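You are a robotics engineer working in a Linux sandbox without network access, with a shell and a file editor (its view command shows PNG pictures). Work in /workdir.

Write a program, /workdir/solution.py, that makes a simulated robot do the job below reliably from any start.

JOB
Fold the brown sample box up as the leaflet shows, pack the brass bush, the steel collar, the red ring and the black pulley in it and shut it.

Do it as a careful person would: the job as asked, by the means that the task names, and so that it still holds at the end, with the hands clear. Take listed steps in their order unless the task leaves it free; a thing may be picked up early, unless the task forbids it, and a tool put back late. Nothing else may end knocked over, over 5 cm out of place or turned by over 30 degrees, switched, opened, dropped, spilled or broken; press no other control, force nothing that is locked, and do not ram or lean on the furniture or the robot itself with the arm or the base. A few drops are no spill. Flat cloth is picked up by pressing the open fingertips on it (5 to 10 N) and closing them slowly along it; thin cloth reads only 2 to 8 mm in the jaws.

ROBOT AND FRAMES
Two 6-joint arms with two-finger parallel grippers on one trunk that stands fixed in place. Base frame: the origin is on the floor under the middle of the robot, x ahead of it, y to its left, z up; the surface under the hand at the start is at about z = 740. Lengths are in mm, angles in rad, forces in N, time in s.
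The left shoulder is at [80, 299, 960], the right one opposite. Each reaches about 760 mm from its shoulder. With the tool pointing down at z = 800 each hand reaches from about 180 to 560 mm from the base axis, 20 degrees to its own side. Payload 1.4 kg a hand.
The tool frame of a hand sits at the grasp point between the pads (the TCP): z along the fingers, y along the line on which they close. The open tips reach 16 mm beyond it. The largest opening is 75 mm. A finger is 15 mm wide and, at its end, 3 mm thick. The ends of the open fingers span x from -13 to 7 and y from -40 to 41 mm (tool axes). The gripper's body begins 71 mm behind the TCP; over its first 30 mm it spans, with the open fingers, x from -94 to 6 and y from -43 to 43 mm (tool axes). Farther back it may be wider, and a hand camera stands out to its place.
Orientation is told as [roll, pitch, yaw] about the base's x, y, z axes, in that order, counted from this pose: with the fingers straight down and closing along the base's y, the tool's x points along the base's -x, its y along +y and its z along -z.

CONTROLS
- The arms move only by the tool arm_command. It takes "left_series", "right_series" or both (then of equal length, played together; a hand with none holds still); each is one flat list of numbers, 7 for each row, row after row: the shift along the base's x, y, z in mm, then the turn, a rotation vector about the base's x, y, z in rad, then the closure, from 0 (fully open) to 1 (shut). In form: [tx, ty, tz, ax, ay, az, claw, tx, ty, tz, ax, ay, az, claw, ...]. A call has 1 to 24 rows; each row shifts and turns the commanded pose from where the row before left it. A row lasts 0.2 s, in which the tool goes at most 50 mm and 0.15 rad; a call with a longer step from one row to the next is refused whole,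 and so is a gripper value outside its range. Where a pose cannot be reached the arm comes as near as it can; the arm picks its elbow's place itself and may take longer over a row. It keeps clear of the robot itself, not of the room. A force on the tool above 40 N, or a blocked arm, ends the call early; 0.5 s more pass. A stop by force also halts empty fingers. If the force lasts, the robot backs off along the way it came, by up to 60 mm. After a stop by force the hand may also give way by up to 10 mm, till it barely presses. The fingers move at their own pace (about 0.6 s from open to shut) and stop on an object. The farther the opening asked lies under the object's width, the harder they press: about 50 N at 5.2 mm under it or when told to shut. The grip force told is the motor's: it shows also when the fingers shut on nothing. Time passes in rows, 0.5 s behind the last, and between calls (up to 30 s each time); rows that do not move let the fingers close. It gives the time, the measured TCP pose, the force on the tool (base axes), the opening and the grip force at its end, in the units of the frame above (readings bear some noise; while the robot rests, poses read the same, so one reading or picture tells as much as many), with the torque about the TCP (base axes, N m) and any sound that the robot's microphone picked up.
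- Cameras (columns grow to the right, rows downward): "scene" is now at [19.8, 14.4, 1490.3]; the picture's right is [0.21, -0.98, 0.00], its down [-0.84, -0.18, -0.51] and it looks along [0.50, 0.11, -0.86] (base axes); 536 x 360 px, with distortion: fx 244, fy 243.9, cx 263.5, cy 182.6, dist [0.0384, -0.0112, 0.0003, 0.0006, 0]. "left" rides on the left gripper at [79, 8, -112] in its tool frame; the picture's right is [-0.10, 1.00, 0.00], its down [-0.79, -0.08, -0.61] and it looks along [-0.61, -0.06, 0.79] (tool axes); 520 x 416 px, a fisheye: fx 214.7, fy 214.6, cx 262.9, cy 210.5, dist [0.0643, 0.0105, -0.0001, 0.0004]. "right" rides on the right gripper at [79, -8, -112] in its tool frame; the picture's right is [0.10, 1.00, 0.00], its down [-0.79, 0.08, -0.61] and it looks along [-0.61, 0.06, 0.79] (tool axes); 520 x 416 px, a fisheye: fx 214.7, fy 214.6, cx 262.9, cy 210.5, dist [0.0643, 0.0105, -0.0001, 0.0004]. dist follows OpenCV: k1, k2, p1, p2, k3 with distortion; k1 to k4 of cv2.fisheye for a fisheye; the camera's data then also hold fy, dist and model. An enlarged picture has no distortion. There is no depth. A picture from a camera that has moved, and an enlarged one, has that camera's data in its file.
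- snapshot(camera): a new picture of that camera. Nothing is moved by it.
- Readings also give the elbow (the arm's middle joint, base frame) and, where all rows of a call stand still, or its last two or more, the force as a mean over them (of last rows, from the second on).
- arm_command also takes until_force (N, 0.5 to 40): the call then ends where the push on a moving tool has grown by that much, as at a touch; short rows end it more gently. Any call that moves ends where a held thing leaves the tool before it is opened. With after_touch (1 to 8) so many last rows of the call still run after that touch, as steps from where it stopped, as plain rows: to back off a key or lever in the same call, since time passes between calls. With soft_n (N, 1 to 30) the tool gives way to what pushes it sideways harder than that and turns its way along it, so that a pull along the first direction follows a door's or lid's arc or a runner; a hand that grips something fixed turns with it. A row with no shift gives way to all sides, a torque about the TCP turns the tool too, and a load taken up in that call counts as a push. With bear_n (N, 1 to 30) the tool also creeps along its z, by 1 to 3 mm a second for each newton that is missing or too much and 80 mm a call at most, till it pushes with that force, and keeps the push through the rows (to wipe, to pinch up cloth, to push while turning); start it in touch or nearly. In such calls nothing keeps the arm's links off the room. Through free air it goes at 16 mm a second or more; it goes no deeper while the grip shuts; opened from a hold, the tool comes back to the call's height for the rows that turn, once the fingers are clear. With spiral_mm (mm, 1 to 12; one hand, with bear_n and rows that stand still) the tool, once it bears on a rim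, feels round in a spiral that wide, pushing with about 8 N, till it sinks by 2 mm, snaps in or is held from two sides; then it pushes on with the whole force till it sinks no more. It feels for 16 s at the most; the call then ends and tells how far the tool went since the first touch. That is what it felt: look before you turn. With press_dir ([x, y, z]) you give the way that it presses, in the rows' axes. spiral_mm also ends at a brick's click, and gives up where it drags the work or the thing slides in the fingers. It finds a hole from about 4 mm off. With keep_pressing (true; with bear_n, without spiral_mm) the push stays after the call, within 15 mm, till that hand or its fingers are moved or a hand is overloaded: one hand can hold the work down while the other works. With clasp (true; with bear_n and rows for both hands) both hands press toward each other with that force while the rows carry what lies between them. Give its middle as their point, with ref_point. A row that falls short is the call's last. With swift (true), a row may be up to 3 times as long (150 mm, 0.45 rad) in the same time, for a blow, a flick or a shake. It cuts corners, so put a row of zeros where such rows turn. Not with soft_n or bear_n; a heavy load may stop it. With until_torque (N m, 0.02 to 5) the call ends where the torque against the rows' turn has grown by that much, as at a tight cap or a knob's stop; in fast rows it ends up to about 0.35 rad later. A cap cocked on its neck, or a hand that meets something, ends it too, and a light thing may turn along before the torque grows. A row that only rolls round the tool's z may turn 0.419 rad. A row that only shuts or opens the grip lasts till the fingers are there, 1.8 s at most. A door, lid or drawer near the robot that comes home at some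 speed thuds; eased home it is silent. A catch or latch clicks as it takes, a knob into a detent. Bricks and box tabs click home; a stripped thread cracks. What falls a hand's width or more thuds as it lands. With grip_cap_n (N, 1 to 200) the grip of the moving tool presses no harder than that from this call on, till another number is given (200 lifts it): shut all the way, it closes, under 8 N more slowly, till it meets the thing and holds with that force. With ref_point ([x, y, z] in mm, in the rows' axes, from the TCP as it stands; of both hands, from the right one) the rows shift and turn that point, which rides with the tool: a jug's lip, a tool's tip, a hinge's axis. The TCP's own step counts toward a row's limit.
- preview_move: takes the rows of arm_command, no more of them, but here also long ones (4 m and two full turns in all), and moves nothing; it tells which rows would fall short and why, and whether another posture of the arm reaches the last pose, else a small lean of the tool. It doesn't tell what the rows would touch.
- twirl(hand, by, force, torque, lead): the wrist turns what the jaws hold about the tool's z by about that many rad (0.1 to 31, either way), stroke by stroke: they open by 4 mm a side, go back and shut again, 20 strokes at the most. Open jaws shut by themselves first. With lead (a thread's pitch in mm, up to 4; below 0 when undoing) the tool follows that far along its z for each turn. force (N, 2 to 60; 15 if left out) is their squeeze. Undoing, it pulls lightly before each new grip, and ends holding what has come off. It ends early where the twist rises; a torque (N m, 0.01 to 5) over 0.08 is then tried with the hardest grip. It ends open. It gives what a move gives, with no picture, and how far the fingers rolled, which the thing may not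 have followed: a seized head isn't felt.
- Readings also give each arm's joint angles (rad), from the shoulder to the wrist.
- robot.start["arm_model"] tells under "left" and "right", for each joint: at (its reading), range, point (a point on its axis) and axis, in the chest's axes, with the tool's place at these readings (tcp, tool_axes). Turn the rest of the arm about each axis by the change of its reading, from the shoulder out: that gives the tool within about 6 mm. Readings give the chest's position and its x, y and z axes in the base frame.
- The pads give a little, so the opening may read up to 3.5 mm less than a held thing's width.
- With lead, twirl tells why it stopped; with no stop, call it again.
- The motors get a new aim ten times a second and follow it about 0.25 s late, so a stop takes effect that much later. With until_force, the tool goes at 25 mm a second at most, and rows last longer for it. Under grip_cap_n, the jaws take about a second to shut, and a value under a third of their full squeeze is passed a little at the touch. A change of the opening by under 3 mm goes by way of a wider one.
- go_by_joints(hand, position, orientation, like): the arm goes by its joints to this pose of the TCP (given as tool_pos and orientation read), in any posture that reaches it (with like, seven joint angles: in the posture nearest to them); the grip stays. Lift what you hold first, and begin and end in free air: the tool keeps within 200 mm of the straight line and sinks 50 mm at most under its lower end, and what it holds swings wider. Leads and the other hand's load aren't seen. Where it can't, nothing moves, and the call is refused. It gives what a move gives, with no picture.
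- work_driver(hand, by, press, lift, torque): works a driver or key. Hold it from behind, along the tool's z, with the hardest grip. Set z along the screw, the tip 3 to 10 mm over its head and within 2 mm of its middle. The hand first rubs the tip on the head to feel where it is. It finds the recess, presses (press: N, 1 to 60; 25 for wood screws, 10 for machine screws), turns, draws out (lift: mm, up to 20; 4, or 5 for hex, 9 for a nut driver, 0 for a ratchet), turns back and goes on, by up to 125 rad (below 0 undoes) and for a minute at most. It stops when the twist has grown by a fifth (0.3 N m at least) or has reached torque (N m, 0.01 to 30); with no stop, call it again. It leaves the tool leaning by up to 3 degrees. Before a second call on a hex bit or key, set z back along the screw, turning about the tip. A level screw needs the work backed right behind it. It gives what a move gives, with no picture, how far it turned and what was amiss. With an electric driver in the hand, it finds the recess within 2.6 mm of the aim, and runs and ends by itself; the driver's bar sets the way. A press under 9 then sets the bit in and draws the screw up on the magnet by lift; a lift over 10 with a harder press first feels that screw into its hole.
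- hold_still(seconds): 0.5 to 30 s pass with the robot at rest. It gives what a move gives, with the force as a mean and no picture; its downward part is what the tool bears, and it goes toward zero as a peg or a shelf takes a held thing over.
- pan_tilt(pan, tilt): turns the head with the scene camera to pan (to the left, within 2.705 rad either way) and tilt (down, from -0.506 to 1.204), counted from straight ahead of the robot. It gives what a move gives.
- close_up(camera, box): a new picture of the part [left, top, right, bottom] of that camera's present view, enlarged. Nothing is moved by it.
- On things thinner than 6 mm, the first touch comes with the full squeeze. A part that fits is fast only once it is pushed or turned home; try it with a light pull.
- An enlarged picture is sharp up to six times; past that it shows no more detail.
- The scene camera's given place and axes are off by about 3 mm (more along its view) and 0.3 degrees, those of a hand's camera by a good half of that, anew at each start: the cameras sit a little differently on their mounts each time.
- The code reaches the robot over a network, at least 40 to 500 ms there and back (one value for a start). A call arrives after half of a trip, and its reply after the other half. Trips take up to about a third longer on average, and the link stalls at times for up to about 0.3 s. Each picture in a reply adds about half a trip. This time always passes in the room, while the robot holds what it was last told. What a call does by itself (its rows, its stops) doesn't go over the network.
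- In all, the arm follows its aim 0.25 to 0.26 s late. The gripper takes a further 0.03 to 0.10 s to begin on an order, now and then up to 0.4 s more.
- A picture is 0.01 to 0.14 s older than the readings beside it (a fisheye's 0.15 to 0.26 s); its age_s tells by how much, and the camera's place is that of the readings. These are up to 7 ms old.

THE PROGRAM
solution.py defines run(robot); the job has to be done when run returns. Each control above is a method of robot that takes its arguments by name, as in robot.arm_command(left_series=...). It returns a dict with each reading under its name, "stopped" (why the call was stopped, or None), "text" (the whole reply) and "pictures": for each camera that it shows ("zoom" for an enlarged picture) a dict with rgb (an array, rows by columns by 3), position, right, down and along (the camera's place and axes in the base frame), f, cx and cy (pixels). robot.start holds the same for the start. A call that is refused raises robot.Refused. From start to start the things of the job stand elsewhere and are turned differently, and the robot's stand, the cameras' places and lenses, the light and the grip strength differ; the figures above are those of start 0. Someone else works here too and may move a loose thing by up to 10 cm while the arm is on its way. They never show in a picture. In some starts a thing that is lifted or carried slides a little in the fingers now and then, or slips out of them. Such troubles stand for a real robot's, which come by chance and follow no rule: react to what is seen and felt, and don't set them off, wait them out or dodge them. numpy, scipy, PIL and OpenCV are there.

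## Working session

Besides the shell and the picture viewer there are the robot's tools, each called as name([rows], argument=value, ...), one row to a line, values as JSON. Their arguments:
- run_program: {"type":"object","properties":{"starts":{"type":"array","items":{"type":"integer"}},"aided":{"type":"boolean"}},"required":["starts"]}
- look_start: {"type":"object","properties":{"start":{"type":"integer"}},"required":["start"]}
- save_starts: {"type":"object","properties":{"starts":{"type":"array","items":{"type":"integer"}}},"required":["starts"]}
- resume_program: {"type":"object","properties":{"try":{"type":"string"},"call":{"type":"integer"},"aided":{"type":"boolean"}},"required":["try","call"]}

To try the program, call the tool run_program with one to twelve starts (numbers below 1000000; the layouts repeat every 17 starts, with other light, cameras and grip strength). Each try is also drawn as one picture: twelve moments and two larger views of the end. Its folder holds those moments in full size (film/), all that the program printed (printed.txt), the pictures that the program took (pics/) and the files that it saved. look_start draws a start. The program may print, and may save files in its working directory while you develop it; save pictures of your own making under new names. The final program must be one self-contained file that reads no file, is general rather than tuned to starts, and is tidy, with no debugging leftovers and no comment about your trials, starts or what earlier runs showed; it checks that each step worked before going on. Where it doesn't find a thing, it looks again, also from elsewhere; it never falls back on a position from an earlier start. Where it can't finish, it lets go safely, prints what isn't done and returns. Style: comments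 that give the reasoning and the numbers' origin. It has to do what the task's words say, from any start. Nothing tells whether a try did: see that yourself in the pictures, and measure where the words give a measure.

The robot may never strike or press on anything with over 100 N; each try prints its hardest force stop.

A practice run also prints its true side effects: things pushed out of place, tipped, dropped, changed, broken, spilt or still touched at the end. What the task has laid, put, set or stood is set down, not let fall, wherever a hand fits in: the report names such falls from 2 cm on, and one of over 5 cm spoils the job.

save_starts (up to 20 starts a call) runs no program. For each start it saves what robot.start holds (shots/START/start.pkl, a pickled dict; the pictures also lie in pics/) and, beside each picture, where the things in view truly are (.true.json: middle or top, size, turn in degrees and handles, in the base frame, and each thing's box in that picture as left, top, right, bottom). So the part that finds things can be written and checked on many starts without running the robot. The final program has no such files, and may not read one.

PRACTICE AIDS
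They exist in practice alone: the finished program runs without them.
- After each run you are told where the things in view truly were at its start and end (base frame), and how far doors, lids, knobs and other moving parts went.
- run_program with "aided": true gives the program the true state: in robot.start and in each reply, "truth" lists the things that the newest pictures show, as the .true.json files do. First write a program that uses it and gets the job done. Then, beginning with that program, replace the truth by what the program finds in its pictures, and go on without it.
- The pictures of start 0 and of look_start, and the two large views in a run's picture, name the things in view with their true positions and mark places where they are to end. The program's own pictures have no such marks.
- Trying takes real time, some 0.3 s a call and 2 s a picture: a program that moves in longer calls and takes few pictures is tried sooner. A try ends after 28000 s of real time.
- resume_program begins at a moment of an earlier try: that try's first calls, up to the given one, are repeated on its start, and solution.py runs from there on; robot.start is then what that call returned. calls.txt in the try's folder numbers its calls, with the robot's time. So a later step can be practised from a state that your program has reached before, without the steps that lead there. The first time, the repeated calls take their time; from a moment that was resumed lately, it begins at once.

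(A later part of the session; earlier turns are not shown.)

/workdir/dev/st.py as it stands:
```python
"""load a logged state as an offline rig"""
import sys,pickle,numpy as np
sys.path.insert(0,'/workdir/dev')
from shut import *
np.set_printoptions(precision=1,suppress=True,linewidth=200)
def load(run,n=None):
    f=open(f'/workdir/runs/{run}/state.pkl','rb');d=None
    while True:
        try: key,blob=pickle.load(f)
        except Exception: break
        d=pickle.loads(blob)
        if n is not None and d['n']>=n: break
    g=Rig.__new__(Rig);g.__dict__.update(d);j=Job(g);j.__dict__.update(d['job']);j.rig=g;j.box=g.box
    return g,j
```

```bash
cd /workdir; cat dev/steps.py | sed -n 1,420p
```

```text
from rig import *

# ---------------------------------------------------------------- folding

# Folded card springs back to 0.56 of the angle at which it was held for some seconds. The board's thickness stops
# a fold at about 143 degrees, so a wall is bent nearly that far and then stays at 77.
KEPT, MOST = 0.56, 77.0
CREASE_MOMENT = 250.0   # N mm that a long crease resists with
WALL, STRIP, LID = (PANELS[name].width for name in ('front', 'top', 'lid'))


def polar(r, degrees):
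    return r * np.array([np.cos(rad(degrees)), np.sin(rad(degrees))])


class Crease:
    """The upright plane across a crease whose parent lies on the bench, and a gripper that closes within it.

    Points are (outward, up) from the crease. The gripper's tilt is in degrees, body inward positive. The hand
    camera is on the side `camera` along the crease, and the body may be pitched that way to gain reach.
    """

    def __init__(self, rig, name, camera, along=0, pitch=0):
        panel, (R, t) = PANELS[name], rig.box.frames()['floor']
        self.out, self.axis = R @ panel.out, R @ panel.axis
        x = self.axis * np.sign(self.axis @ camera)
        self.origin = R @ panel.at + t + along * x
        self.upright = turn(np.cross(Z, x), rad(pitch)) @ np.c_[x, np.cross(-Z, x), -Z]
        self.outer = np.sign(self.upright[:, 1] @ self.out)
        self.corner = 6 * min(1, pitch / 5)

    def point(self, outward, up):
        return self.origin + self.way(outward, up)

    def way(self, outward, up):
        return outward * self.out + up * Z

    def coordinates(self, point):
        return (point - self.origin) @ np.c_[self.out, Z]

    def tool(self, tilt):
        return turn(self.axis, rad(tilt)) @ self.upright

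    def tip(self, outward):
        """The lowest corner of a fingertip that is so far outward of the gripper's middle."""
        return TIP + [self.corner, self.outer * outward, 0]


class Folder:
    """Folds the blank into an open box.

    The `lead` hand is the one on the side of the front wall, the `rear` hand that on the side of the lid. Of two
    panels that come as a pair, the `near` one lies toward the robot.
    """

    def __init__(self, rig):
        self.rig, self.box = rig, rig.box
        self.held_down, self.slid_off = False, None

    # ------------------------------------------------------------ finding and moving the box

    def find_box(self):
        """Find the flat blank and the bench's edges. If a hand hides the blank or it is out of the picture,
        look again with the hands drawn back and the head turned."""
        rig, box = self.rig, self.box
        unknown = box.x, box.P
        for pan in (None, 0, 0.5, -0.5):
            if pan is not None:
                self.draw_back()
                rig.call('pan_tilt', pan=pan, tilt=1.0)
            box.x, box.P = (state.copy() for state in unknown)
            views = [rig.picture('scene')]
            box.search(views[0], (410, 0), 240, rad(np.arange(0, 360, 8)))
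            share, count = box.fit(views[0], (6, 4, 3, 2))
            rig.say('found %.2f %d' % (share, count))
            if share > RECOGNISED and count > 30:
                break
        else:
            raise Trouble('the flat box is not found')
        for hand in HANDS:
            views.append(rig.picture(hand))
            box.fit(views[-1])
        lid_right = np.cos(box.pose[2]) < 0
        self.lead, self.rear = HANDS if lid_right else HANDS[::-1]
        self.far, self.near = '-+' if lid_right else '+-'
        # The bench is green: its near edge is sought within 400 mm of the middle, its ends beyond x = 320.
        grid = np.mgrid[150:500:2, -800:801:8, :1].transpose(1, 2, 3, 0)[:, :, 0] + TABLE * Z
        bench = np.array([np.nan_to_num(view.sample(view.tint, view.project(grid))) < -0.18 for view in views])
        self.edge = grid[np.argmax(bench[0][:, 50:151].mean(1) > 0.25), 0, 0]
        self.ends = grid[0, bench.any(0)[85:].mean(0) > 0.5, 1][[0, -1]]
        # The box is worked on at a station, square to the robot. At x = 388 the near creases are just clear of
        # the trunk and the far ones in reach; 132 mm to the side, each hand has its half of the blank before it.
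        self.middle = np.array([max(self.edge + 88, 388.), 0, np.pi if lid_right else 0])
        self.station = self.middle + 132 * self.own(self.lead)

    @staticmethod
    def own(hand):
        """The direction toward a hand's own side."""
        return Y if hand == 'left' else -Y

    def on_box(self, u, v, z, pose=None):
        """A point given from the middle of the box's floor and from the bench's top."""
        pose = self.box.pose if pose is None else pose
        return np.array([*pose[:2], TABLE]) + turn(Z, pose[2]) @ [u, v, z]

    def gap(self, goal):
        """Shift and turn from the box's place to another."""
        gap = goal - self.box.pose
        return np.r_[gap[:2], (gap[2] + np.pi) % (2 * np.pi) - np.pi]

    def believe(self, **angles):
        """Tell the tracker the (angle, spread) at which a move should have left some creases."""
        for name, (angle, spread) in angles.items():
            self.box.set_angle(name, angle, spread)
        self.box.loosen(5, 0.03)

    def park(self, *hands):
        """Take hands out of the other's way, and higher than the half-raised lid."""
        self.rig.move({h: self.rig.route(h, 290 * X + 320 * self.own(h) + 900 * Z, DOWN, clear=130) for h in hands})

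    def draw_back(self, x=340, y=300, lean=40):
        """Lean both hands back: they then hide little from the head, and their cameras look over the bench."""
        self.rig.move({h: self.rig.route(h, x * X + y * self.own(h) + 920 * Z, leaning(0, lean, 180),
                                         opening=75, clear=175) for h in HANDS}, grip_cap_n=200)

    def drag(self):
        """Slide the box to the station under both hands' shut fingertips, which press on it with 6 N each.
        They grip card twice as well as the bench does; its friction takes a pull of about 3 N from each."""
        rig, box = self.rig, self.box
        u = np.clip((390 - box.pose[0]) / np.cos(box.pose[2]), -55, 55) * (box.angles['side' + self.near] < 15)
        # The hand cameras point at the robot and would meet its body from fingertips nearer than x = 295.
        spots = {h: next(((u, v) for v in row if self.on_box(u, v, 0)[0] > 295), (u, row[-1])) for h, row in (
            (self.lead, (-140, -105) if box.angles['front'] < 15 else (25,)), (self.rear, (230, 200, 170)))}
        # Inside the box the gripper has to stand nearly upright to clear the walls.
        tools = {h: leaning(0, 10 if spots[h][1] == 25 else 25, 90 * self.own(h)[1]) for h in HANDS}

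        def aims(z, pose=None, force=None):
            return {h: rig.aim(h, self.on_box(*spots[h], z, pose), tools[h], force=force and force(h)) for h in HANDS}

        def pull(h):
            return 3.3 * unit(self.on_box(*spots[h], 0, self.station) - self.on_box(*spots[h], 0)) - 6 * Z

        for _ in range(3):
            before = box.pose.copy()
            rig.move({h: rig.route(h, self.on_box(*spots[h], 30), tools[h], opening=0) for h in HANDS})
            for h in (self.lead, self.rear):
                rig.learn_lag(h)
                rig.look(h)
            if np.hypot(*(box.pose - before)[:2]) < 20:
                break
        rig.move({h: [a] for h, a in aims(12).items()}, step=12)
        rig.move({h: [a] for h, a in aims(CARD, force=lambda h: -6 * Z).items()}, step=4)
        for _ in range(3):
            start, gap = box.pose.copy(), self.gap(self.station)
            if np.hypot(*gap[:2]) < 7 and abs(gap[2]) < 0.03:
                break
            before = np.array([rig.where(h)[0] for h in HANDS])
            way = [aims(CARD, start + gap * k, pull) for k in np.linspace(0, 1, 5)]
            rig.move({h: [a[h] for a in way] for h in HANDS}, step=15)
            # The box has gone with the fingertips, unless one has slid on the card: a look tells.
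            after = np.array([rig.where(h)[0] for h in HANDS])
            old, new = before[0] - before[1], after[0] - after[1]
            spin = np.arctan2(np.cross(old, new)[2], old @ new)
            centre = after.mean(0) + turn(Z, spin) @ (self.on_box(0, 0, 0) - before.mean(0))
            box.forget(np.arange(3), [*centre[:2], start[2] + spin], [6, 6, 0.03])
            rig.look(self.lead)
            spots = {h: ((rig.where(h)[0] - self.on_box(0, 0, 0)) @ turn(Z, box.pose[2]))[:2] for h in HANDS}
        rig.move({h: [aims(CARD, force=lambda h: -3 * Z)[h], aims(50)[h]] for h in HANDS}, step=15)
        box.loosen(15, 0.03)

    def hold_down(self):
        """The rear hand presses on the lid: 16 N give more friction than the lead hand's folds push with."""
        rig, hand = self.rig, self.rear
        if self.held_down:
            return
        R = leaning(0, 25, 90 * self.own(hand)[1])
        rig.travel(hand, self.on_box(0, 240, 30), R, opening=0)
        rig.look(hand)
        spot = self.on_box(0, 240, CARD)
        rig.move({hand: [rig.aim(hand, spot + 9 * Z, R)]}, step=12)
        rig.move({hand: [rig.aim(hand, spot, R, force=-4 * Z)]}, step=4)
        rig.move({hand: [rig.aim(hand, spot, R, force=-16 * Z)]}, step=12)
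        self.held_down = True

    def let_go(self, hand):
        """Ease a pressing hand off before it rises, so that it does not flick the box away."""
        rig, (point, R) = self.rig, self.rig.where(hand)
        self.held_down = False
        rig.move({hand: [rig.aim(hand, point, R, force=-3 * Z), rig.aim(hand, point + 40 * Z, R)]}, step=20)

    # ------------------------------------------------------------ raising a panel that lies flat

    def across(self, hand, name, poses, along=0):
        """The way of standing over a crease that reaches all (outward, up, tilt) with the least pitch."""
        lengthwise = name[-1] in '+-'
        # At the front the fingers' broad backs have to clear the ears, which takes some pitch.
        pitches = (0, 10, 20, 30, 38)[2 * (name == 'inner'):]
        # The box wanders by a centimetre or so under the hand, and may be brought back to the station.
        for shifts, spare in (([-12 * X, 12 * X, self.gap(self.station) * [1, 1, 0]], 0.06), ([-4 * X, 4 * X], 0.06),
                              ([0 * X], 0.04), ([0 * X], 0.01)):
            for pitch in pitches:
                how = dict(camera=self.own(hand) if lengthwise else -X, along=along, pitch=pitch)
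                c = Crease(self.rig, name, **how)
                if self.rig.reaches(hand, ((c.point(r, z) + shift, c.tool(tilt))
                                           for r, z, tilt in poses for shift in shifts), spare):
                    return how
        raise Trouble(f'the {hand} hand does not reach the {name}')

    def bend(self, name):
        """A panel's angle; that of the inner wall counts from the front wall, across the top strip."""
        angles = self.box.angles
        return angles[name] + (angles['top'] if name == 'inner' else 0)

    @staticmethod
    def span(name):
        """From the crease to the free edge; the inner wall is taken between its tabs."""
        return 47 if name == 'inner' else PANELS[name].width

    def expect(self, name, angle, spread=10):
        """Like `believe`, for an angle as `bend` counts it."""
        if name == 'inner':
            # Of the two creases beside the narrow top strip, the inner one takes nearly all of such a fold.
            self.box.set_angle('top', angle / 8, 3)
            angle *= 7 / 8
        self.believe(**{name: (angle, spread)})

    def roll(self, hand, name, along=0, tilts=(16, 48), goal=44):
        """No finger gets under card that lies flat. So one fingertip holds the parent panel down, the other pad
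        squeezes the panel's edge, and the hand rocks over the first tip. Each stroke starts from what the last
        one left, till the panel stays at `goal`. The tilts are those for a flat and for a lifted panel."""
        rig, rest, width = self.rig, max(0, self.bend(name)), self.span(name)
        # Seen from above, a few degrees look like a dozen; a pad that has slid off the edge tells better.
        flat = rest < (16 if self.slid_off == name else 4)
        if flat:
            # The pad has only the card's 3 mm to bite on: that takes a hard squeeze and a short stroke, with the
            # inner tip as far from the crease as the 75 mm jaws allow. It presses enough not to slide.
            inside, strokes, tilt, press, squeeze = min(66 - width, 22), 1, tilts[0], 23, 15 - 2 * (name == 'inner')
        else:
            inside, strokes, tilt, press, squeeze = 5 + 6 * (name == 'inner'), 3, tilts[1], 13, 12
        opening = inside + width + 9
        # Before its first look from there, a stretched arm may hang 2 cm lower than is thought.
        hover = max(polar(width, rest)[1] + 22, 32)
        how = self.across(hand, name, [(20, max(hover, 60), -3), (20, 0, -3), (-5, 10, tilt)], along)
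        c = Crease(rig, name, **how)
        rig.travel(hand, c.point(-inside, hover), c.tool(-3), c.tip(-opening / 2), opening)
        rig.look(hand)
        if abs(self.bend(name) - rest) > 6 or flat and self.bend(name) > 6 and self.slid_off != name:
            return
        c, self.slid_off = Crease(rig, name, **how), None
        # Pitched and tilted too far, the hand would stand on its camera.
        tilt = min(tilt, 66 - 0.8 * how['pitch'])

        def on_tip(a, w, press=0, moment=0, up=CARD / 2, opening=None):
            """Aim with the inner tip on its spot, at a tilt and with the jaws w mm apart."""
            return rig.aim(hand, c.point(-inside, up), c.tool(a), c.tip(-w / 2), -press * Z, moment * c.axis, opening)

        def squeezed(a):
            """Opening and fold at a tilt, with the edge sticking to the pad."""
            meets = np.arcsin(min(1, (inside * np.sin(rad(a)) + polar(width, rest)[1] + CARD) / width))
            return inside * np.cos(rad(a)) + width * np.cos(meets), a + deg(meets)

        # At a tilt of -3 degrees the outer tip is a card's thickness lower than the inner one.
        rig.settle(hand, c.point(-inside, 10), c.tool(-3), c.tip(-opening / 2))
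        rig.move({hand: [on_tip(-3, opening, 4, -100)]}, step=3)
        for _ in range(strokes):
            span = squeezed(-3)[0]
            rig.move({hand: [on_tip(-3, opening, 8, -100)]}, step=20)
            # A moment brings the outer tip down on the bench too; it is eased till that tip slides to the edge.
            for moment in (-650, -300, 0, 250) if flat else (-100,):
                rig.move({hand: [on_tip(-3, span, min(press, 20), moment)]}, step=20)
                rig.grip(hand, span - 8 if flat else 0, grip_cap_n=10)
                rig.report(hand, name, 'shut')
                if rig.width(hand) < span + 2:
                    break
            if rig.width(hand) < 15:
                # The panel was so high already that it has folded up between the jaws.
                rest = max(rest, goal + 5)
                break
            way = [on_tip(-3, span, press, max(moment, -200) * flat, opening=0)] * (1 + 2 * flat)
            way += [on_tip(a, squeezed(a)[0], press, CREASE_MOMENT) for a in np.linspace(0, tilt, 5)[1:]]
            try:
                rig.move({hand: way}, step=15, spin=0.05 if flat else 0.1, grip_cap_n=squeeze)
                rig.wait(1.5 if flat else 2)
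            except Trouble:
                # The edge has sprung off the pad; the look at the end tells what the stroke has left.
                break
            rig.report(hand, name, 'held')
            if rig.width(hand) < 1.5 and not flat:
                self.slid_off, rest = name, min(rest, 6) if rest < 20 else rest
            else:
                rest = max(rest, KEPT * squeezed(tilt * (0.5 if rig.width(hand) < 15 and flat else 1))[1] - 3)
            rig.move({hand: [on_tip(tilt, rig.width(hand), 8, CREASE_MOMENT / 2),
                             on_tip(0.8 * tilt, opening, 8, opening=opening)]}, step=25)
            if rest > goal or self.slid_off:
                break
        rig.grip(hand, opening)
        rig.move({hand: [on_tip(0.3 * tilt, opening, up=12), on_tip(0, opening, up=60)]}, step=25)
        self.expect(name, rest, 4 if self.slid_off else 10)
        rig.look(hand)

    def take_hold(self, hand, name, how, tilt):
        """Straddle a raised panel and shut on it, which brings it into line with the fingers.
        Returns how far from the crease the fingertips hold it; None if a close look finds it too low."""
        rig, width = self.rig, self.span(name)

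        def plan():
            """Along the fingers: the panel's edge, and the tips 19 mm past it or as deep as the bench allows.
            Across them: the two tips, 12 mm inside the panel and 6 mm outside its edge."""
            level, out = polar(width, 90 + tilt - self.bend(name))
            r = max(level - 19, 12, (out + 8) * np.tan(rad(-tilt)))
            return level, r, r * out / level - 12, out + 6

        def pose(r, out):
            c = Crease(rig, name, **how)
            return c.point(*(polar(r, 90 + tilt) + polar(out, tilt))), c.tool(tilt), c.tip(0)

        level, r, inner, outer = plan()
        opening = outer - inner + 4
        rig.travel(hand, *pose(level + 20, outer - opening / 2), opening)
        rig.look(hand)
        level, r, inner, outer = plan()
        if level - r < 9:
            return None
        middle = outer - opening / 2
        rig.settle(hand, *pose(level + 5, middle), tries=1)
        rig.move({hand: [rig.aim(hand, *pose(r, middle))]}, step=8)
        # The edge rises as the panel comes into line and takes the pad along: shut by steps, and rise with it.
        rise = 0.6 * (width - level)
        rig.push(hand, [rig.aim(hand, *pose(r + rise * k ** 2, middle * (1 - k)), opening=opening * (1 - k) + 4 * k)
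                        for k in np.linspace(0, 1, 7)[1:]], step=8)
        rig.report(hand, name, 'caught')
        # Fingers that feel 5 N take that for a hold and squeeze no harder: they have to ease off first.
        if rig.reply[hand + '_grip_force'] > 4.5:
            rig.push(hand, [(*rig.sent[hand], rig.width(hand) + 5)])
        rig.push(hand, [(*rig.sent[hand], 0)])
        rig.report(hand, name, 'pinched')
        if not 1 < rig.width(hand) < 9:
            raise Trouble(f'the {name} is not flat between the fingers')
        return r + rise

    def overfold(self, hand, name, along):
        """Pinch a raised panel and bend it to 139 degrees, just short of its stop, so that it stays upright."""
        rig, most = self.rig, 139
        # The wrist bends only so far away from the robot. Where it runs out, the box is drawn nearer meanwhile.
        for nearer in (0, 15, 30, 45):
            try:
                how = self.across(hand, name, [(25, 60, 0), (nearer - 15, 15, most - 90)], along)
                break
            except Trouble:
                if nearer == 45 or name[-1] != self.near:
                    raise
        r = self.take_hold(hand, name, how, 0)
        if r is None:
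            return
        # Held by a panel, the box goes where the hand goes: back to the station, if it has wandered.
        start, gap = self.box.pose.copy(), self.gap(self.station)
        for share in (1, 0.5, 0):
            self.box.forget(np.arange(3), start + share * gap, [4, 4, 0.02])
            c = Crease(rig, name, **how)
            if rig.reaches(hand, [(c.point(*polar(r, most)) + nearer * c.out, c.tool(most - 90), c.tip(0))], 0.02):
                break

        def at(angle, load, r=r):
            """Under load the hand also bears down with 4 N, or the box would tip up instead of folding."""
            point = c.point(*polar(r, angle)) + nearer * (angle - 90) / (most - 90) * c.out
            return rig.aim(hand, point, c.tool(angle - 90), c.tip(0), -4 * load * Z, CREASE_MOMENT * load * c.axis)

        rig.push(hand, [at(90, 0)], step=6, spin=0.04)
        rig.push(hand, [at(a, 1) for a in np.linspace(90, most, 4)], step=15, spin=0.1)
        rig.wait(3)
        rig.report(hand, name, 'over')
        rig.move({hand: [at(110, 0.6), at(90, 0.3)]}, step=20)
        rig.grip(hand, 40)
        rig.move({hand: [at(90, 0, 70)]}, step=20)
        self.expect(name, MOST)
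        rig.look(hand)

    def fold_ear(self, name):
        """Pinch an ear from above and turn it to 138 degrees about its crease. A push would only lean the side
        wall over."""
        rig, hand, ear, side = self.rig, self.lead, PANELS[name], PANELS[name].parent
        twist = np.sign((self.box.frames()[name][0] @ ear.axis)[2])

        def grasp(angle, lean=90, up=0):
            """Fingertips 18 mm down the ear and 35 mm from its crease; the camera swings by the robot's side.
            The pinch will turn the ear by 10 degrees, so the fingers start that way."""
            R, t = self.box.frames(**{name: angle, side: lean})[name]
            x = unit(R @ ear.out * [1, 1, 0]) * (1 if name[-1] == self.far else -1)
            point = R @ [np.sign(ear.at[0]) * 119.5, ear.at[1] + 35 * ear.out[1], 0] + t + up * Z
            return point, turn(Z, rad(10 * twist * (angle < 10))) @ np.c_[x, np.cross(-Z, x), -Z]

        start, lean = self.box.angles[name], self.box.angles[side]
        rig.travel(hand, *grasp(start, lean, 45), opening=40, clear=80)
        rig.look(hand)
        start, lean = self.box.angles[name], self.box.angles[side]
        rig.settle(hand, *grasp(start, lean, 26), tries=1)
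        rig.move({hand: [rig.aim(hand, *grasp(start, lean))]}, step=10)
        rig.move({hand: [rig.aim(hand, *grasp(max(start, 10)), opening=0)]}, step=4)
        rig.grip(hand, 0)
        rig.report(hand, name, 'pinched')
        if rig.width(hand) < 1:
            raise Trouble(f'the {name} is not between the fingers')
        rig.move({hand: [rig.aim(hand, *grasp(a)) for a in np.linspace(max(start, 10), 138, 10)]}, step=12)
        rig.wait(2.5)
        rig.report(hand, name, 'held')
        rig.move({hand: [rig.aim(hand, *grasp(a)) for a in np.linspace(138, 80, 4)]}, step=15)
        rig.grip(hand, 30)
        rig.move({hand: [rig.aim(hand, *grasp(80, 85, 50))]}, step=15)
        self.box.set_angle(name, MOST, 6)
        self.box.set_angle(side, lean, 4)
        self.box.loosen(4, 0.03)
        rig.look(hand)

    # ------------------------------------------------------------ the double front wall

    def over_front(self):
        """How the lead hand stands to follow the inner wall from the bench to over the ears."""
        return self.across(self.lead, 'inner', [(45, 25, -45), (-60, 75, 35), (-35, 47, 45)])

    def raise_front(self):
```

```bash
cd /workdir; sed -n 420,720p dev/steps.py; cat dev/t48.py
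```

```text
    def raise_front(self):
        """Lift the inner wall's edge, pinch it, and carry it up till the front wall stays at about 34 degrees.
        This comes first because a wall that is still straight is stiff enough to lift the front by."""
        rig, hand, how = self.rig, self.lead, self.over_front()
        for _ in range(8):
            if self.bend('inner') < 17:
                self.roll(hand, 'inner', 0, (36, 40), 20)
            elif r := self.take_hold(hand, 'inner', how, -45):
                break
        else:
            raise Trouble('the inner wall does not come up')
        c = Crease(rig, 'front', **how)

        def at(front, top, inner, force=0, heading=0):
            place = polar(WALL, front) + polar(STRIP, front + top) + polar(r, front + top + inner)
            return rig.aim(hand, c.point(*place), c.tool(front + top + inner - 90), c.tip(0),
                           c.way(*polar(force, heading)), -55 * (force > 0) * c.axis)

        # 5 N across the front wall make its crease's moment.
        rig.move({hand: [at(f, 14, 31 - f / 8, 5, f + 90) for f in np.linspace(8, 66, 6)]}, step=15)
        rig.report(hand, 'front', 'up r%.0f' % r)
        rig.wait(2)
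        rig.move({hand: [at(f, 6, 22) for f in (50, 36)]}, step=12)
        rig.grip(hand, 22)
        self.believe(front=(34, 6), top=(4, 3), inner=(16, 6))

    def fold_top(self):
        """Of the two creases beside the narrow top strip, the one that yields first takes all of a fold. So the
        fingers slide down over the strip, which leaves only the outer one free, and bend that."""
        rig, hand, how = self.rig, self.lead, self.over_front()
        c = Crease(rig, 'front', **how)

        def pose(front, heading, r=0):
            """The fingers in line with an inner wall at that heading, their tips r mm from the outer crease."""
            return c.point(*(polar(WALL, front) + polar(r, heading))), c.tool(heading - 90), c.tip(0)

        if np.linalg.norm(rig.where(hand)[0] - c.origin) > 120:
            front = self.box.angles['front']
            rig.travel(hand, *pose(front, front + self.bend('inner'), 70), 22, 110)
        rig.look(hand)
        c, front = Crease(rig, 'front', **how), self.box.angles['front']
        heading = front + self.bend('inner')
        rig.settle(hand, *pose(front, heading, 20), tries=1)
        rig.settle(hand, *pose(front, heading, -2))
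        # A squeeze of 22 N straightens the inner crease, yet lets the tips give where they overlap the outer one.
        rig.grip(hand, 0, grip_cap_n=22)
        rig.report(hand, 'front', 'pinched')
        if not 1 < rig.width(hand) < 9:
            raise Trouble('the inner wall is not between the fingers')
        # The hand leans in while it lays the front wall back, and learns on the way how hard that wall resists.
        resists = 4
        for front, heading in ((32, 80), (30, 97), (26, 112), (18, 114), (12, 114), (12, 114)):
            point, R, at = pose(front, heading)
            force = c.way(*polar(-3, front) + polar(resists, front - 90))
            rig.push(hand, [rig.aim(hand, point, R, at, force, 280 * c.axis)] * 2, step=8, spin=0.1)
            outward, up = c.coordinates(rig.where(hand, at)[0])
            resists += 1 + np.clip(0.15 * (deg(np.arctan2(up, outward)) - front), -2, 1.5)
        rig.wait(3)
        rig.report(hand, 'front', 'top held')
        rig.push(hand, [rig.aim(hand, *pose(26, 95, 4))], step=12)
        rig.grip(hand, 35)
        rig.move({hand: [rig.aim(hand, *pose(26, 95, 85))]}, step=20, grip_cap_n=200)
        self.believe(front=(26, 10), top=(48, 12), inner=(15, 3))
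        rig.look(hand)

    def both_tips(self, c, *way):
        """Lead the fingertips through a series of (inner tip, outer tip, inward force, downward force) at the
        front crease; tells where the two are then."""
        rig, hand, aims = self.rig, self.lead, []
        for inner, outer, inward, down in way:
            line = np.subtract(outer, inner)
            opening, tilt = np.hypot(*line), deg(np.arctan2(line[1], line[0]))
            # Once the jaws are narrow, the inward force acts at the outer tip, which adds a moment.
            aims.append(rig.aim(hand, c.point(*inner), c.tool(tilt), c.tip(-opening / 2), c.way(-inward, -down),
                                inward * line[1] * (opening < 50) * c.axis, opening))
        rig.push(hand, aims, step=6, spin=0.08)
        rig.report(hand, 'front', '%s %s' % (np.round(np.r_[way[-1]]), c.coordinates(rig.where(hand, c.tip(-rig.width(hand) / 2))[0])))
        return [c.coordinates(rig.where(hand, c.tip(s * rig.width(hand) / 2))[0]) for s in (-1, 1)]

    def roll_in(self, how):
        """Roll the inner wall in over the front ears. One fingertip leads it; the other keeps the front upright.
        Returns the front crease as it lies then."""
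        rig, hand, wide = self.rig, self.lead, polar(62, -30)

        def on_wall(front, bend):
            """A point on the inner wall's outer face, 32 mm from its crease."""
            heading = front + bend
            return polar(WALL, front) + polar(STRIP, heading - 15) + polar(32, heading) + polar(CARD / 2, heading - 90)

        c, front = Crease(rig, 'front', **how), self.box.angles['front']
        rig.travel(hand, c.point(*on_wall(front - 12, self.bend('inner'))), c.tool(-30), c.tip(-31), 62, 130)
        rig.look(hand)
        c, front = Crease(rig, 'front', **how), self.box.angles['front']
        self.both_tips(c, *[(on_wall(f, bend), on_wall(f, bend) + wide, *polar(1 + (f - front) / 15, f + bend - 75))
                            for f, bend in np.linspace((front, self.bend('inner') + 4), (74, 96), 5)])
        # The sides lean out, so the ears' corners stand some 6 mm too high. Pressing on them rights the sides.
        self.both_tips(c, ((-29, 52), (-29, 52) + wide, 1.5, 6))
        self.both_tips(c, ((-29, 48), (-29, 48) + wide, 0.5, 12))
        self.both_tips(c, *[((-30, 48), outer, 1 + k, 9 - k) for k, outer in enumerate(((16, 23), (9, 26), (2, 29)))])
        # That has dragged the ears far in, where they prop the wall up. Each time it is eased they spring back,
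        # till it dips 10 mm under the walls' tops. The outer tip pushes just enough to stay at the front crease.
        inward = 4
        for load in (10, 12, 13, 14, 16, 18, 20):
            if load in (12, 14, 18):
                # The wall's spring may have slid the box from under the holding hand.
                self.believe(front=(82, 6), top=(86, 4), inner=(22, 6), **{'side' + k: (88, 3) for k in '+-'},
                             **{'front ear' + k: (95, 10) for k in '+-'})
                self.box.follow(rig.picture(hand))
                c = Crease(rig, 'front', **how)
            for lift in (0, 3, 6):
                inner, outer = self.both_tips(c, ((-28, 57 + lift), (2, 35 + lift), inward, 0.5))
                inward = np.clip(inward + 0.35 * (outer[0] - CARD / 2), 2, 8)
                if inner[1] > 55.5:
                    break
            if self.both_tips(c, ((-30, 46), (2, 28), inward - 1, load))[0][1] < 39:
                break
        else:
            raise Trouble('the inner wall does not go down over the ears')
        arc = [(-5, 49.5) + polar(31, 180 + dip) + polar(CARD / 2, 90 + dip) for dip in (30, 42, 55)]
        self.both_tips(c, *[(tip, (3, min(26, tip[1])), 1.5, 4) for tip in arc])
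        return c

    def seat_tabs(self, c):
        """Squeeze the foot of the double wall shut, then slide the pads down it under a lighter squeeze, harder
        and harder but short of the robot's stop at 40 N. Tells whether the tabs have clicked into their slots."""
        rig, hand, clicks = self.rig, self.lead, self.rig.clicks
        load = 4
        for _ in range(4):
            # The pads drag on the card: the load is raised till the tips are 13 mm over the floor.
            above = self.both_tips(c, ((-24, 12), (4, 12), 0, load))[0][1] - 13
            load += np.clip(0.4 * above, -4, 3)
            if abs(above) < 3.5:
                break
        rig.push(hand, [rig.aim(hand, c.point(-3, 12), c.tool(0), opening=0)], step=5)
        rig.push(hand, [(*rig.sent[hand], 0)])
        place = rig.where(hand)[0]
        for force in (8, 20, 26, 30, 33):
            # Two walls and an ear are 9 mm thick; jaws that stay wider have not got the wall shut.
            if rig.clicks > clicks or rig.width(hand) > 11:
                break
            rig.push(hand, [rig.aim(hand, place, c.tool(0), force=-force * Z)], step=8, grip_cap_n=20)
            rig.wait(1)
            rig.report(hand, 'front', 'drag %d %.1f' % (force, (rig.where(hand)[0] - c.origin)[2]))
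        rig.push(hand, [rig.aim(hand, rig.where(hand)[0], c.tool(0), force=-2 * Z)], step=15)
        rig.push(hand, [rig.aim(hand, c.point(-8, 14), c.tool(0), opening=28)], step=3, grip_cap_n=200)
        return rig.clicks > clicks

    def lock_front(self):
        """Roll the inner wall in, unless it hangs inside already, and lock it with its tabs."""
        rig, hand = self.rig, self.lead
        how = self.across(hand, 'front', [(75, 70, -30), (10, 55, -30), (-3, 5, 0)])
        if self.bend('inner') < 150:
            c = self.roll_in(how)
        else:
            c = Crease(rig, 'front', **how)
            rig.travel(hand, c.point(-10, 75), c.tool(0), opening=45, clear=90)
            rig.look(hand)
            c = Crease(rig, 'front', **how)
            rig.move({hand: [rig.aim(hand, c.point(-12, 20), c.tool(0))]}, step=10)
        if not any(self.seat_tabs(c) for _ in range(4)):
            raise Trouble('the tabs do not click into their slots')
        rig.push(hand, [rig.aim(hand, c.point(-3, 90), c.tool(0))], step=20)
        # The locked wall holds the sides and the ears square.
        self.believe(top=(80, 1), inner=(100, 1),
                     **{name: (89.5, 1) for name in ('front', 'side+', 'side-', 'front ear+', 'front ear-')})
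        rig.look(hand)

    # ------------------------------------------------------------ the back wall

    def over_floor(self, swung):
        """The lead hand's tool over the floor: at 0 it closes along the back crease with its camera to the front,
        at 1 it has swung round a quarter turn and leans out of the lid's way."""
        front, side = deg(self.box.pose[2]) - 90, self.own(self.lead)[1]
        return turn(Y, rad(-12 * swung)) @ leaning(front - 180 + side * 90 * swung, 15 + 25 * swung, front)

    def hold_ears(self):
        """The back ears spring out over the back wall and would wedge it. The lead hand's open fingers draw both
        in, and their tips then stand on the floor, which holds the box down as well."""
        rig, hand = self.rig, self.lead
        rig.travel(hand, self.on_box(0, 108, 70), self.over_floor(0), opening=75, clear=80)
        rig.look(hand)
        R = self.over_floor(0)
        # The tips go down 33 mm behind the back crease, and from there forward, 10 mm over the card.
        rig.settle(hand, self.on_box(0, 110, 50), R, tries=1)
        rig.settle(hand, self.on_box(0, 110, 13 + 33 * np.tan(rad(self.box.angles['back']))), R, tries=1)
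        rig.settle(hand, self.on_box(0, 52, 13), R)
        spot = self.on_box(0, 52, CARD)
        rig.move({hand: [rig.aim(hand, spot, R, force=-4 * Z)]}, step=4)
        rig.move({hand: [rig.aim(hand, spot, R, force=-12 * Z)]}, step=10)

    def lift_lid(self):
        """Lift the lid by its flap, far enough for a finger to get under it once it has sprung back."""
        rig, hand = self.rig, self.rear
        how = self.across(hand, 'flap', [(0, 25, 0), (-60, 140, 25)])
        r = self.take_hold(hand, 'flap', how, 0)
        if r is None:
            raise Trouble('the flap is too low to take hold of')
        c = Crease(rig, 'back', **how)

        def at(back, lid, flap, outward=0, up=0, r=r):
            place = polar(WALL, back) + polar(LID, back + lid) + polar(r, back + lid + flap)
            return rig.aim(hand, c.point(*place), c.tool(back + lid + flap - 90), c.tip(0), c.way(outward, up))

        rig.push(hand, [at(0, 0, 90, 2, -6)], step=8)
        self.hold_ears()
        # A pull of 2 N along the lid keeps its own crease from taking the fold.
        for back, lid, flap in ((3, 3, 85), (12, 8, 78), (22, 10, 74), (33, 10, 72)):
            pull = polar(2, back + lid) + polar(2, back + lid + 90)
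            rig.move({hand: [at(back, lid, flap, *pull)]}, step=12, spin=0.1)
        rig.wait(2)
        rig.move({hand: [at(22, 6, 76), at(14, 3, 80)]}, step=15)
        rig.grip(hand, 40)
        rig.move({hand: [at(14, 3, 80, r=70)]}, step=20)
        self.believe(back=(13, 5), lid=(4, 4), **{'back ear' + k: (112, 6) for k in '+-'})
        rig.look(hand)

    @staticmethod
    def on_lid(c, back, lid, r=128, off=0, force=0):
        """Pose and force for the rear hand's shut fingertips on the lid's outer face, r mm from its crease."""
        place = polar(WALL, back) + polar(r, back + lid) + polar(CARD + off, back + lid - 90)
        # Under a low lid the fingers' sloping back carries its corner, so the tips stay that much below it.
        place += polar((LID - r) * np.tan(rad(max(0, 50 - back - lid))), back + lid - 90)
        return c.point(*place), c.tool(-50), TIP, c.way(*polar(force, back + lid + 80))

    def raise_back(self):
        """Push the back wall upright by the lid, which bends by 6 to 8 degrees under the push. Both then sink
        back together, far enough to pack the box from above."""
        rig, lead, rear = self.rig, self.lead, self.rear
        c, back, lid = Crease(rig, 'back', -X), self.box.angles['back'], self.box.angles['lid']
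        if back + lid < 8:
            raise Trouble('the lid does not stay off the bench')
        corner = polar(WALL, back) + polar(LID, back + lid)
        rig.travel(rear, c.point(*(corner + [30, -10])), c.tool(-50), opening=0, clear=corner[1] + 60)
        rig.move({rear: [rig.aim(rear, *self.on_lid(c, back, lid, off=3))]}, step=12)
        for b in np.linspace(back, 48, 4)[1:]:
            rig.move({rear: [rig.aim(rear, *self.on_lid(c, b, lid + 6, force=2))]}, step=15)
        # From here on the back wall itself keeps the ears in, and the lead hand has to make way for the lid.
        spot = rig.where(lead)[0]
        rig.move({lead: [rig.aim(lead, spot, self.over_floor(0), force=-10 * Z, opening=0)]})
        rig.grip(lead, 0)
        rig.move({lead: [rig.aim(lead, spot, self.over_floor(k), force=-10 * Z) for k in np.linspace(0, 1, 7)]})
        for b in (60, 72, 84):
            rig.move({rear: [rig.aim(rear, *self.on_lid(c, b, lid + 8, force=2))]}, step=15)
        rig.report(rear, 'lid', 'up')
        rig.wait(2)
        rig.move({rear: [rig.aim(rear, *self.on_lid(c, b, lid, off=off))
                         for b, off in ((75, 0), (60, 0), (45, 10), (42, 40))]}, step=25)
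        self.believe(back=(40, 6), lid=(1, 2), **{'back ear' + k: (85, 3) for k in '+-'})
        self.park(rear)
        rig.look('scene')

    def centre_box(self):
        """The lead hand, still on the floor, slides the box to where both hands reach into it, and lets go."""
        rig, hand = self.rig, self.lead
        (point, R), shift = rig.where(hand), self.gap(self.middle) * [1, 1, 0]
        rig.move({hand: [rig.aim(hand, point + k * shift, R, force=2.5 * unit(shift) - 7 * Z)
                         for k in (0, 0.5, 1)]}, step=15)
        self.box.forget(np.arange(2), self.box.pose[:2] + (rig.where(hand)[0] - point)[:2], [5, 5])
        self.box.loosen(0, 0.08)
        self.let_go(hand)
        self.park(hand)
        rig.look('scene')

    def hold_front(self, goal, camera):
        """The lead hand takes the box by its double wall and holds it down. If the box is well off a goal, the
        hand first slides it there and a camera checks on that."""
        rig, hand = self.rig, self.lead
        c = Crease(rig, 'front', -X)
        rig.travel(hand, c.point(-3, 80), c.tool(0), opening=30, clear=90)
        rig.look(hand)
        c = Crease(rig, 'front', -X)
        rig.settle(hand, c.point(-3, 62), c.tool(0), tries=1)
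        rig.move({hand: [rig.aim(hand, c.point(-3, 32), c.tool(0))]}, step=12)
        rig.grip(hand, 0)
        rig.report(hand, 'front', 'pinched')
        if not 5 < rig.width(hand) < 12:
            raise Trouble('the front wall is not between the fingers')
        gap = self.gap(goal)
        if np.hypot(*gap[:2]) > 28 or abs(gap[2]) > 0.13:
            self.box.forget(np.arange(3), self.box.pose + gap, [8, 8, 0.06])
            c = Crease(rig, 'front', -X)
            rig.push(hand, [rig.aim(hand, c.point(-3, 32), c.tool(0), force=2 * unit(gap * [1, 1, 0]))] * 3,
                     step=12, spin=0.06)
            rig.look(camera)
            c = Crease(rig, 'front', -X)
        rig.push(hand, [rig.aim(hand, c.point(-3, 32), c.tool(0), force=-5 * Z)], step=8)
"""hold depth statistics: t48.py RUNPREFIX"""
from st import *
import glob,re
rows=[]
for d in sorted(glob.glob(f'/workdir/runs/{sys.argv[1]}_*')):
    S={};f=open(d+'/state.pkl','rb')
    while True:
        try: key,blob=pickle.load(f)
        except Exception: break
        s=pickle.loads(blob);S[s['n']]=s
    L=open(d+'/log.txt').read().split('\n');look=None
    for i,l in enumerate(L):
        m=re.match(r'  look \w+ .*#(\d+)',l)
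        if m: look=int(m[1]),l
        t=l.split()
        if len(t)>3 and t[1]=='caught' and t[2]!='inner':
            n=t[2];ab={'wing':'w','side':'s','flap':'fl'}[n[:4]]+(n[4:] if n!='flap' else '')
            a0=re.search(re.escape(' '+ab)+r'=([-\d]+)\(([-\d]+)',look[1]);a=float(re.search(re.escape(' '+ab)+r'=([-\d.]+)',l)[1])
            out=[]
            for k in (look[0]+2,int(t[0])):
                g=Rig.__new__(Rig);g.__dict__.update(S[k]);hand=S[k]['job']['lead' if n[0]=='s' else 'rear']
                c=Crease(g,n,Y);p,R=g.where(hand);pitch=abs(R[2,0])
                out+=list(c.coordinates(g.where(hand,TIP+6*min(1,deg(pitch)/5)*X)[0]))
            rows.append((a,d[-3:],n,'far' if n[-1]==S[k]['job']['far'] else 'near',a0[1],a0[2],'pitch %.0f'%deg(np.arcsin(pitch)),np.round(out,1),t[3],t[4]))
for r in sorted(rows,key=lambda r:r[0]):
    if int(r[5])<60: print(*r)
```

```bash
cd /workdir; cat dev/shut.py
```

```text
from parts import *

# ---------------------------------------------------------------- shutting


class Closer(Packer):
    """Shuts the lid. Its wings and flap rest some 13 degrees short of square, so each would land on a wall unless
    a finger holds it in while the lid comes down."""

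    @property
    def inward(self):
        """The sign of u toward the robot."""
        return 1 if self.near == '+' else -1

    def in_lid(self, lid, u, s, depth):
        """A point that turns with the lid: u toward the robot, s from its crease, and so deep under it."""
        R, t = self.box.frames(back=90, lid=lid)['lid']
        return R @ [self.inward * u, PANELS['lid'].at[1] + s, depth] + t

    def astride(self, lid, roll, opening, force=2, twist=0, u=29):
        """Aim for the rear hand with one fingertip on the lid. Rolled, it has the other down beside the near wing.
        Twisted by 90 degrees, it has its camera toward the robot. Its wrist follows the lid from 38 degrees on."""
        across, along, under = self.box.frames(back=90, lid=max(lid, 38))['lid'][0].T
        near = self.inward * across
        z = np.cos(rad(roll)) * under - np.sin(rad(roll)) * near
        R = np.c_[-along, np.cross(z, -along), z]
        side = np.sign(R[:, 1] @ near)
        return self.rig.aim(self.rear, self.in_lid(lid, u, 112, -2), R @ turn(Z, rad(twist * side)),
                            TIP - side * opening / 2 * Y, force * unit(under - Z), opening=opening)

    def rear_tips(self):
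        """The rear hand's inner and outer fingertip: toward the robot, above the lid's crease, and forward of it."""
        rig, (R, t) = self.rig, self.box.frames(back=90, lid=0)['lid']
        tips = [(rig.where(self.rear, TIP + s * rig.width(self.rear) / 2 * Y)[0] - t) @ R for s in (-1, 1)]
        return sorted(((tip - PANELS['lid'].at) * [self.inward, 1, 1] for tip in tips), key=lambda tip: tip[0])

    def lid_reached(self):
        """The lid's angle as the fingertip on it tells."""
        _, up, forward = self.rear_tips()[0]
        return deg(np.arctan2(forward + 2, up))

    def lid_over(self):
        """With the lead hand holding the box, the rear hand pushes the back wall upright and the lid on to 32
        degrees, where the wings are just short of the side walls, and gets astride the lid's near edge."""
        rig, lead, rear = self.rig, self.lead, self.rear
        c = Crease(rig, 'back', -X)
        rig.travel(rear, c.point(120, 215), c.tool(-25), opening=0, clear=215)
        self.believe(back=(self.box.angles['back'] - 3, 6))
        rig.look(rear)
        self.hold_front(self.middle, rear)
        c, back, lid = Crease(rig, 'back', -X, 29), self.box.angles['back'], self.box.angles['lid']
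        rig.move({rear: [rig.aim(rear, c.point(*(polar(215, back + lid) + [15, 25])), c.tool(-45)),
                         rig.aim(rear, *self.on_lid(c, back, lid, 175, 12)[:2]),
                         rig.aim(rear, *self.on_lid(c, back, lid, off=6))]}, step=25)
        rig.move({rear: [rig.aim(rear, *self.on_lid(c, b, lid + 9, r, force=2))
                         for b, r in np.linspace((back, 124), (90, 112), 5)]}, step=15)
        rig.move({rear: [self.astride(a, 0, 0, twist=twist) for a, twist in np.linspace((14, 80), (24, 0), 5)]},
                 step=12)
        rig.move({rear: [self.astride(25, *way) for way in ((0, 25), (0, 50), (0, 75), (10, 75), (20, 75))]}, step=8)
        self.believe(back=(90, 1), lid=(25, 4), **{'back ear' + k: (90, 1) for k in '+-'})
        self.box.follow(rig.picture(rear))
        rig.move({rear: [self.astride(26, *way) for way in ((22, 69), (23, 62), (24, 55))]}, step=8)
        rig.report(rear, 'lid', 'astride')
        # The lead hand rolls out from under the flap about its outer tip, which keeps the box from sliding off.
        f = Crease(rig, 'front', -X)
        rig.push(lead, [rig.aim(lead, f.point(CARD / 2, up), f.tool(tilt), f.tip(opening / 2), -f.out, opening=opening)
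                        for up, tilt, opening in ((32, 0, 9), (34, -8, 20), (38, -28, 26), (40, -50, 26))],
                 step=8, spin=0.1)
        rig.move({rear: [self.astride(32, 24, 55)]}, step=8)

    def tuck_wings(self, half):
        """Each hand holds one wing `half` mm from the lid's middle (the side walls' faces are at 90) while the lid
        comes down. Tells whether they went in; if not, the lid is let back up."""
        rig, lead, rear = self.rig, self.lead, self.rear
        f = Crease(rig, 'front', -X)
        R, edge = f.tool(-50), TIP + [6, 0, -2]
        rig.move({lead: [rig.aim(lead, f.point(25, 62), R, opening=26),
                         rig.aim(lead, f.point(35, 105), R, opening=0)]}, step=15)
        self.believe(lid=(36, 4), **{'wing' + self.near: (108, 10)})
        rig.move({lead: [rig.aim(lead, self.in_lid(36, -115, s, depth), R, edge)
                         for s, depth in ((140, 90), (110, 35), (110, 35))]})
        rig.learn_lag(lead)
        rig.look(lead)
        lid = self.box.angles['lid']
        rig.settle(lead, self.in_lid(lid, -108, 88, 22), R, edge, tries=1)
        rig.settle(lead, self.in_lid(lid, -half, 88, 22), R, edge, within=3)
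        # The near wing's spring shoves the soft arm aside, so that is sent farther till its fingertip is there.
        u = 29
        for _ in range(3):
            out = self.rear_tips()[1][0] - half
            rig.report(rear, 'lid', 'far wing %.1f' % out)
            if out < 1.5:
                break
            u -= min(1.3 * out, 8)
            rig.move({rear: [self.astride(32, 24, 55, u=u)] * 2}, step=4)
        rig.move({lead: [rig.aim(lead, self.in_lid(a, -half, 88, 22), R, edge) for a in (46, 58)],
                  rear: [self.astride(a, 24, 55, u=u) for a in (46, 58)]}, step=6)
        lid = self.lid_reached()
        rig.report(rear, 'lid', 'wings in %.0f' % lid)
        away = [rig.aim(lead, self.in_lid(58, -112, s, depth), R, edge) for s, depth in ((88, 22), (180, 15))]
        rig.move({lead: away + [rig.aim(lead, f.point(25, 100), R)] * 3,
                  rear: [self.astride(min(58, lid), *way) for way in ((21, 67), (15, 75))]}, step=20)
        self.believe(lid=(lid - 3, 5), **{'wing' + k: (89, 2) for k in '+-'})
        rig.learn_lag(lead)
        rig.look(lead)
        # A wing that stands on its side wall stops the lid at about 42 degrees.
        if self.box.angles['lid'] > 49:
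            return True
        rig.move({rear: [self.astride(*way) for way in (
            (30, 15, 75), (26, 22, 69), (26, 23, 62), (26, 24, 55), (32, 24, 55))]}, step=8)
        return False

    def tuck_flap(self, over):
        """The lead hand bends the flap in to `over` degrees (it passes the front wall from 97 on) while the lid
        comes down. Tells whether it went in; if not, the lid is let back up."""
        rig, lead, rear = self.rig, self.lead, self.rear
        R, lid = Crease(rig, 'front', -X).tool(-55), self.box.angles['lid']
        # The rear hand's aim for 58 degrees holds the lid at what has just been seen.
        ahead = lid - 58

        def on_flap(lid, flap, r, force=0):
            A, t = self.box.frames(back=90, lid=lid, flap=flap)['flap']
            return A @ (PANELS['flap'].at + [-8 * self.inward, r, -CARD]) + t, R, TIP, force * A[:, 2]

        rig.settle(lead, *on_flap(lid, 62, 28)[:2], tries=1)
        rig.move({lead: [rig.aim(lead, *on_flap(lid, flap, 27, force)) for flap, force in ((85, 1), (over, 3))]},
                 step=5)
        # The fingertip climbs the flap as that goes down, so that it stays over the front wall.
        for a, flap, r in ((68, over, 26), (73, over - 2, 24), (79, over - 7, 20)):
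            rig.move({lead: [rig.aim(lead, *on_flap(a, flap, r, 3))], rear: [self.astride(a - ahead, 15, 75, 3)]},
                     step=4)
        rig.move({lead: [rig.aim(lead, on_flap(79, 101, 20)[0] - k * R[:, 2], R) for k in (10, 70, 70, 70)]}, step=15)
        self.believe(lid=(79, 4), flap=(92, 5))
        rig.look(lead)
        rig.move({rear: [self.astride(a, 15, 75, force) for a, force in ((84, 3), (90, 4))]}, step=5)
        # A flap that stands on the front wall stops the lid at about 73 degrees; it is not forced.
        if self.lid_reached() > 80:
            rig.move({rear: [self.astride(90, 15, 75, 9)]}, step=5)
            rig.wait(2)
        rig.report(rear, 'lid', 'pressed %.0f' % self.lid_reached())
        if self.lid_reached() > 83:
            return True
        rig.move({rear: [self.astride(a, 15, 75) for a in (73, 65, 58)],
                  lead: [rig.aim(lead, Crease(rig, 'front', -X).point(25, 100), R)]}, step=8)
        self.believe(lid=(58, 5), flap=(78, 6))
        rig.look(lead)
        return False

    def regain_lid(self):
        """Put the hands back to where tuck_wings leaves them, at a lid whose wings are in already."""
        rig, f = self.rig, Crease(self.rig, 'front', -X)
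        rig.travel(self.lead, f.point(25, 100), f.tool(-50), opening=0, clear=120)
        self.believe(lid=(self.box.angles['lid'], 10))
        rig.look(self.lead)
        lid = self.box.angles['lid']
        p, R, _ = self.astride(lid, 15, 75, 0)
        rig.travel(self.rear, p - 35 * R[:, 2], R, 0 * Z, 75, clear=190)
        rig.move({self.rear: [self.astride(lid, 15, 75)]}, step=6)


# ---------------------------------------------------------------- the job


class Job(Closer):
    """The leaflet's steps in their order. Each starts from what the pictures show, so it can be taken up again."""

    def __init__(self, rig):
        super().__init__(rig)
        # Whether the parts are out of the way, and how many mm the box may lie off the station.
        self.cleared, self.slack = False, 24

    def bring(self, crease=None):
        """Have the box at the station, where the hands reach all of its creases. One that is to be pressed on
        has to lie over the bench, and so far out that the gripper clears the trunk."""
        pressed = crease is not None and crease[-1] == self.near and self.bend(crease) < 38
        self.station[0] = max(self.edge + (115 if crease else 88), 388)
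        for _ in range(4):
            gap = self.gap(self.station)
            astray = np.hypot(*gap[:2]) > self.slack or abs(gap[2]) > self.slack / 240 or (
                pressed and Crease(self.rig, crease, Y).origin[0] < max(self.edge + 13, 286))
            self.slack = 24
            if astray and self.held_down:
                self.let_go(self.rear)
            if not self.cleared or np.hypot(*gap[:2]) > 50:
                self.clear_bench()
                self.cleared = True
            if not astray:
                return
            self.drag()
            self.park(*HANDS)
            self.rig.look('scene')
        raise Trouble('the box does not come to where the hands can work on it')

    def stand_up(self, hand, name, along=0):
        """Work on a panel till it is seen to stay up. From 38 degrees on a finger fits under it."""
        for _ in range(8):
            if self.bend(name) > MOST - 5:
                return
            self.bring(name)
            (self.roll if self.bend(name) < 38 else self.overfold)(hand, name, along)
        raise Trouble(f'the {name} does not stay up')

    def sides(self):
        for k in (self.near, self.far):
            self.stand_up(self.lead, 'side' + k, 25)

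    def ears(self):
        for name in (ear + k for ear in ('back ear', 'front ear') for k in (self.far, self.near)):
            for _ in range(3):
                if self.box.angles[name] > MOST - 7:
                    break
                self.bring()
                self.hold_down()
                self.fold_ear(name)
            else:
                raise Trouble(f'the {name} does not stay in')

    def front(self):
        self.hold_down()
        if self.box.angles['front'] < 15:
            self.raise_front()
        if self.bend('inner') < 38:
            self.fold_top()
        self.lock_front()
        self.let_go(self.rear)
        self.park(*HANDS)

    def wings(self):
        for name, along in (('wing' + self.near, 0), ('wing' + self.far, 0), ('flap', 30)):
            self.stand_up(self.rear, name, along)

    def back(self):
        if self.box.angles['back'] + self.box.angles['lid'] < 8:
            self.lift_lid()
        else:
            self.hold_ears()
        self.raise_back()
        self.centre_box()

    def fill(self):
        """Pack the parts, and count them in a last look from above before the lid hides them."""
        self.pack()
        self.park(self.rear)
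        view = self.peer_in()
        missing = [name for name in PARTS if not self.spot_part(view, name, self.places[name], (25, 25))]
        self.park(self.lead)
        if missing:
            self.survey(missing)
            if not all(map(self.packed, PARTS)):
                raise Trouble('not in the box: ' + ', '.join(missing))

    def shut(self):
        """Tuck the wings and then the flap in, farther at each attempt, and see that the lid stays down alone."""
        if self.box.angles['lid'] < 49:
            self.lid_over()
            if not any(self.tuck_wings(half) for half in (84, 80, 76)):
                raise Trouble('the wings do not go in')
        else:
            self.regain_lid()
        if not any(self.tuck_flap(over) for over in (117, 127, 137)):
            raise Trouble('the flap does not go in')
        self.let_go(self.rear)
        self.believe(lid=(90, 5), flap=(89, 2))
        self.rig.look(self.lead)
        if self.box.angles['lid'] < 80:
            raise Trouble('the lid does not stay shut')
        self.park(*HANDS)

    def back_off(self, guesses):
        """After a mishap: let go of everything, draw the hands straight back, and see how things stand.
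        The guesses are states that the creases may have sprung to."""
        rig = self.rig
        self.held_down, self.slack = False, 10
        with suppress(Trouble):
            self.recover()
        for hand in HANDS:
            point, R = rig.where(hand)
            if point[2] < TABLE + 160:
                with suppress(Trouble):
                    rig.push(hand, [rig.aim(hand, point, R)], step=10)
                with suppress(Trouble):
                    rig.push(hand, [(*rig.sent[hand], min(75, rig.width(hand) + 20))], grip_cap_n=200)
                    p, R = rig.sent[hand]
                    rig.push(hand, [(p - 55 * R[:, 2], R, None)], step=12)
        for hand in HANDS:
            with suppress(Trouble):
                self.park(hand)
        self.box.loosen(15, 0.08)
        with suppress(Trouble):
            self.box.choose([rig.picture(camera) for camera in ('scene', *HANDS)], [{}, *guesses])

    def plan(self):
        """Each step with its name, and with the stages at which a mishap may leave it."""
        rolls = [dict(front=f, top=t, inner=i) for f, t, i in ((30, 5, 16), (45, 55, 25), (60, 60, 70), (88, 78, 102))]
        lids = [dict(back=b, lid=l, flap=f)
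                for b, l, f in ((0, 0, 77), (28, 0, 77), (47, 22, 77), (88, 60, 80), (90, 90, 89))]
        return [('finding the box', self.find_box, []),
                ('raising the sides', self.sides, []),
                ('turning the ears in', self.ears, []),
                ('rolling the front wall in', self.front, rolls),
                ('raising the wings and the flap', self.wings, []),
                ('raising the back wall', self.back, lids[:2]),
                ('packing the parts', self.fill, []),
                ('shutting the lid', self.shut, lids[1:])]

    def do(self):
        """Give each step three attempts. Whatever goes wrong, the hands let go before anything else is done."""
        plan = self.plan()
        for index, (_, step, guesses) in enumerate(plan):
            for _ in range(3):
                self.rig.say('== ' + step.__name__)
                try:
                    step()
                    break
                except Exception as mishap:
                    reason = str(mishap)
                    self.rig.note_mishap(mishap)
                    self.back_off(guesses)
            else:
                print(f'Stopped ({reason}). Not done: ' + ', '.join(what for what, _, _ in plan[index:]) + '.')
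                return
        print('The box is folded, packed and shut.')
```

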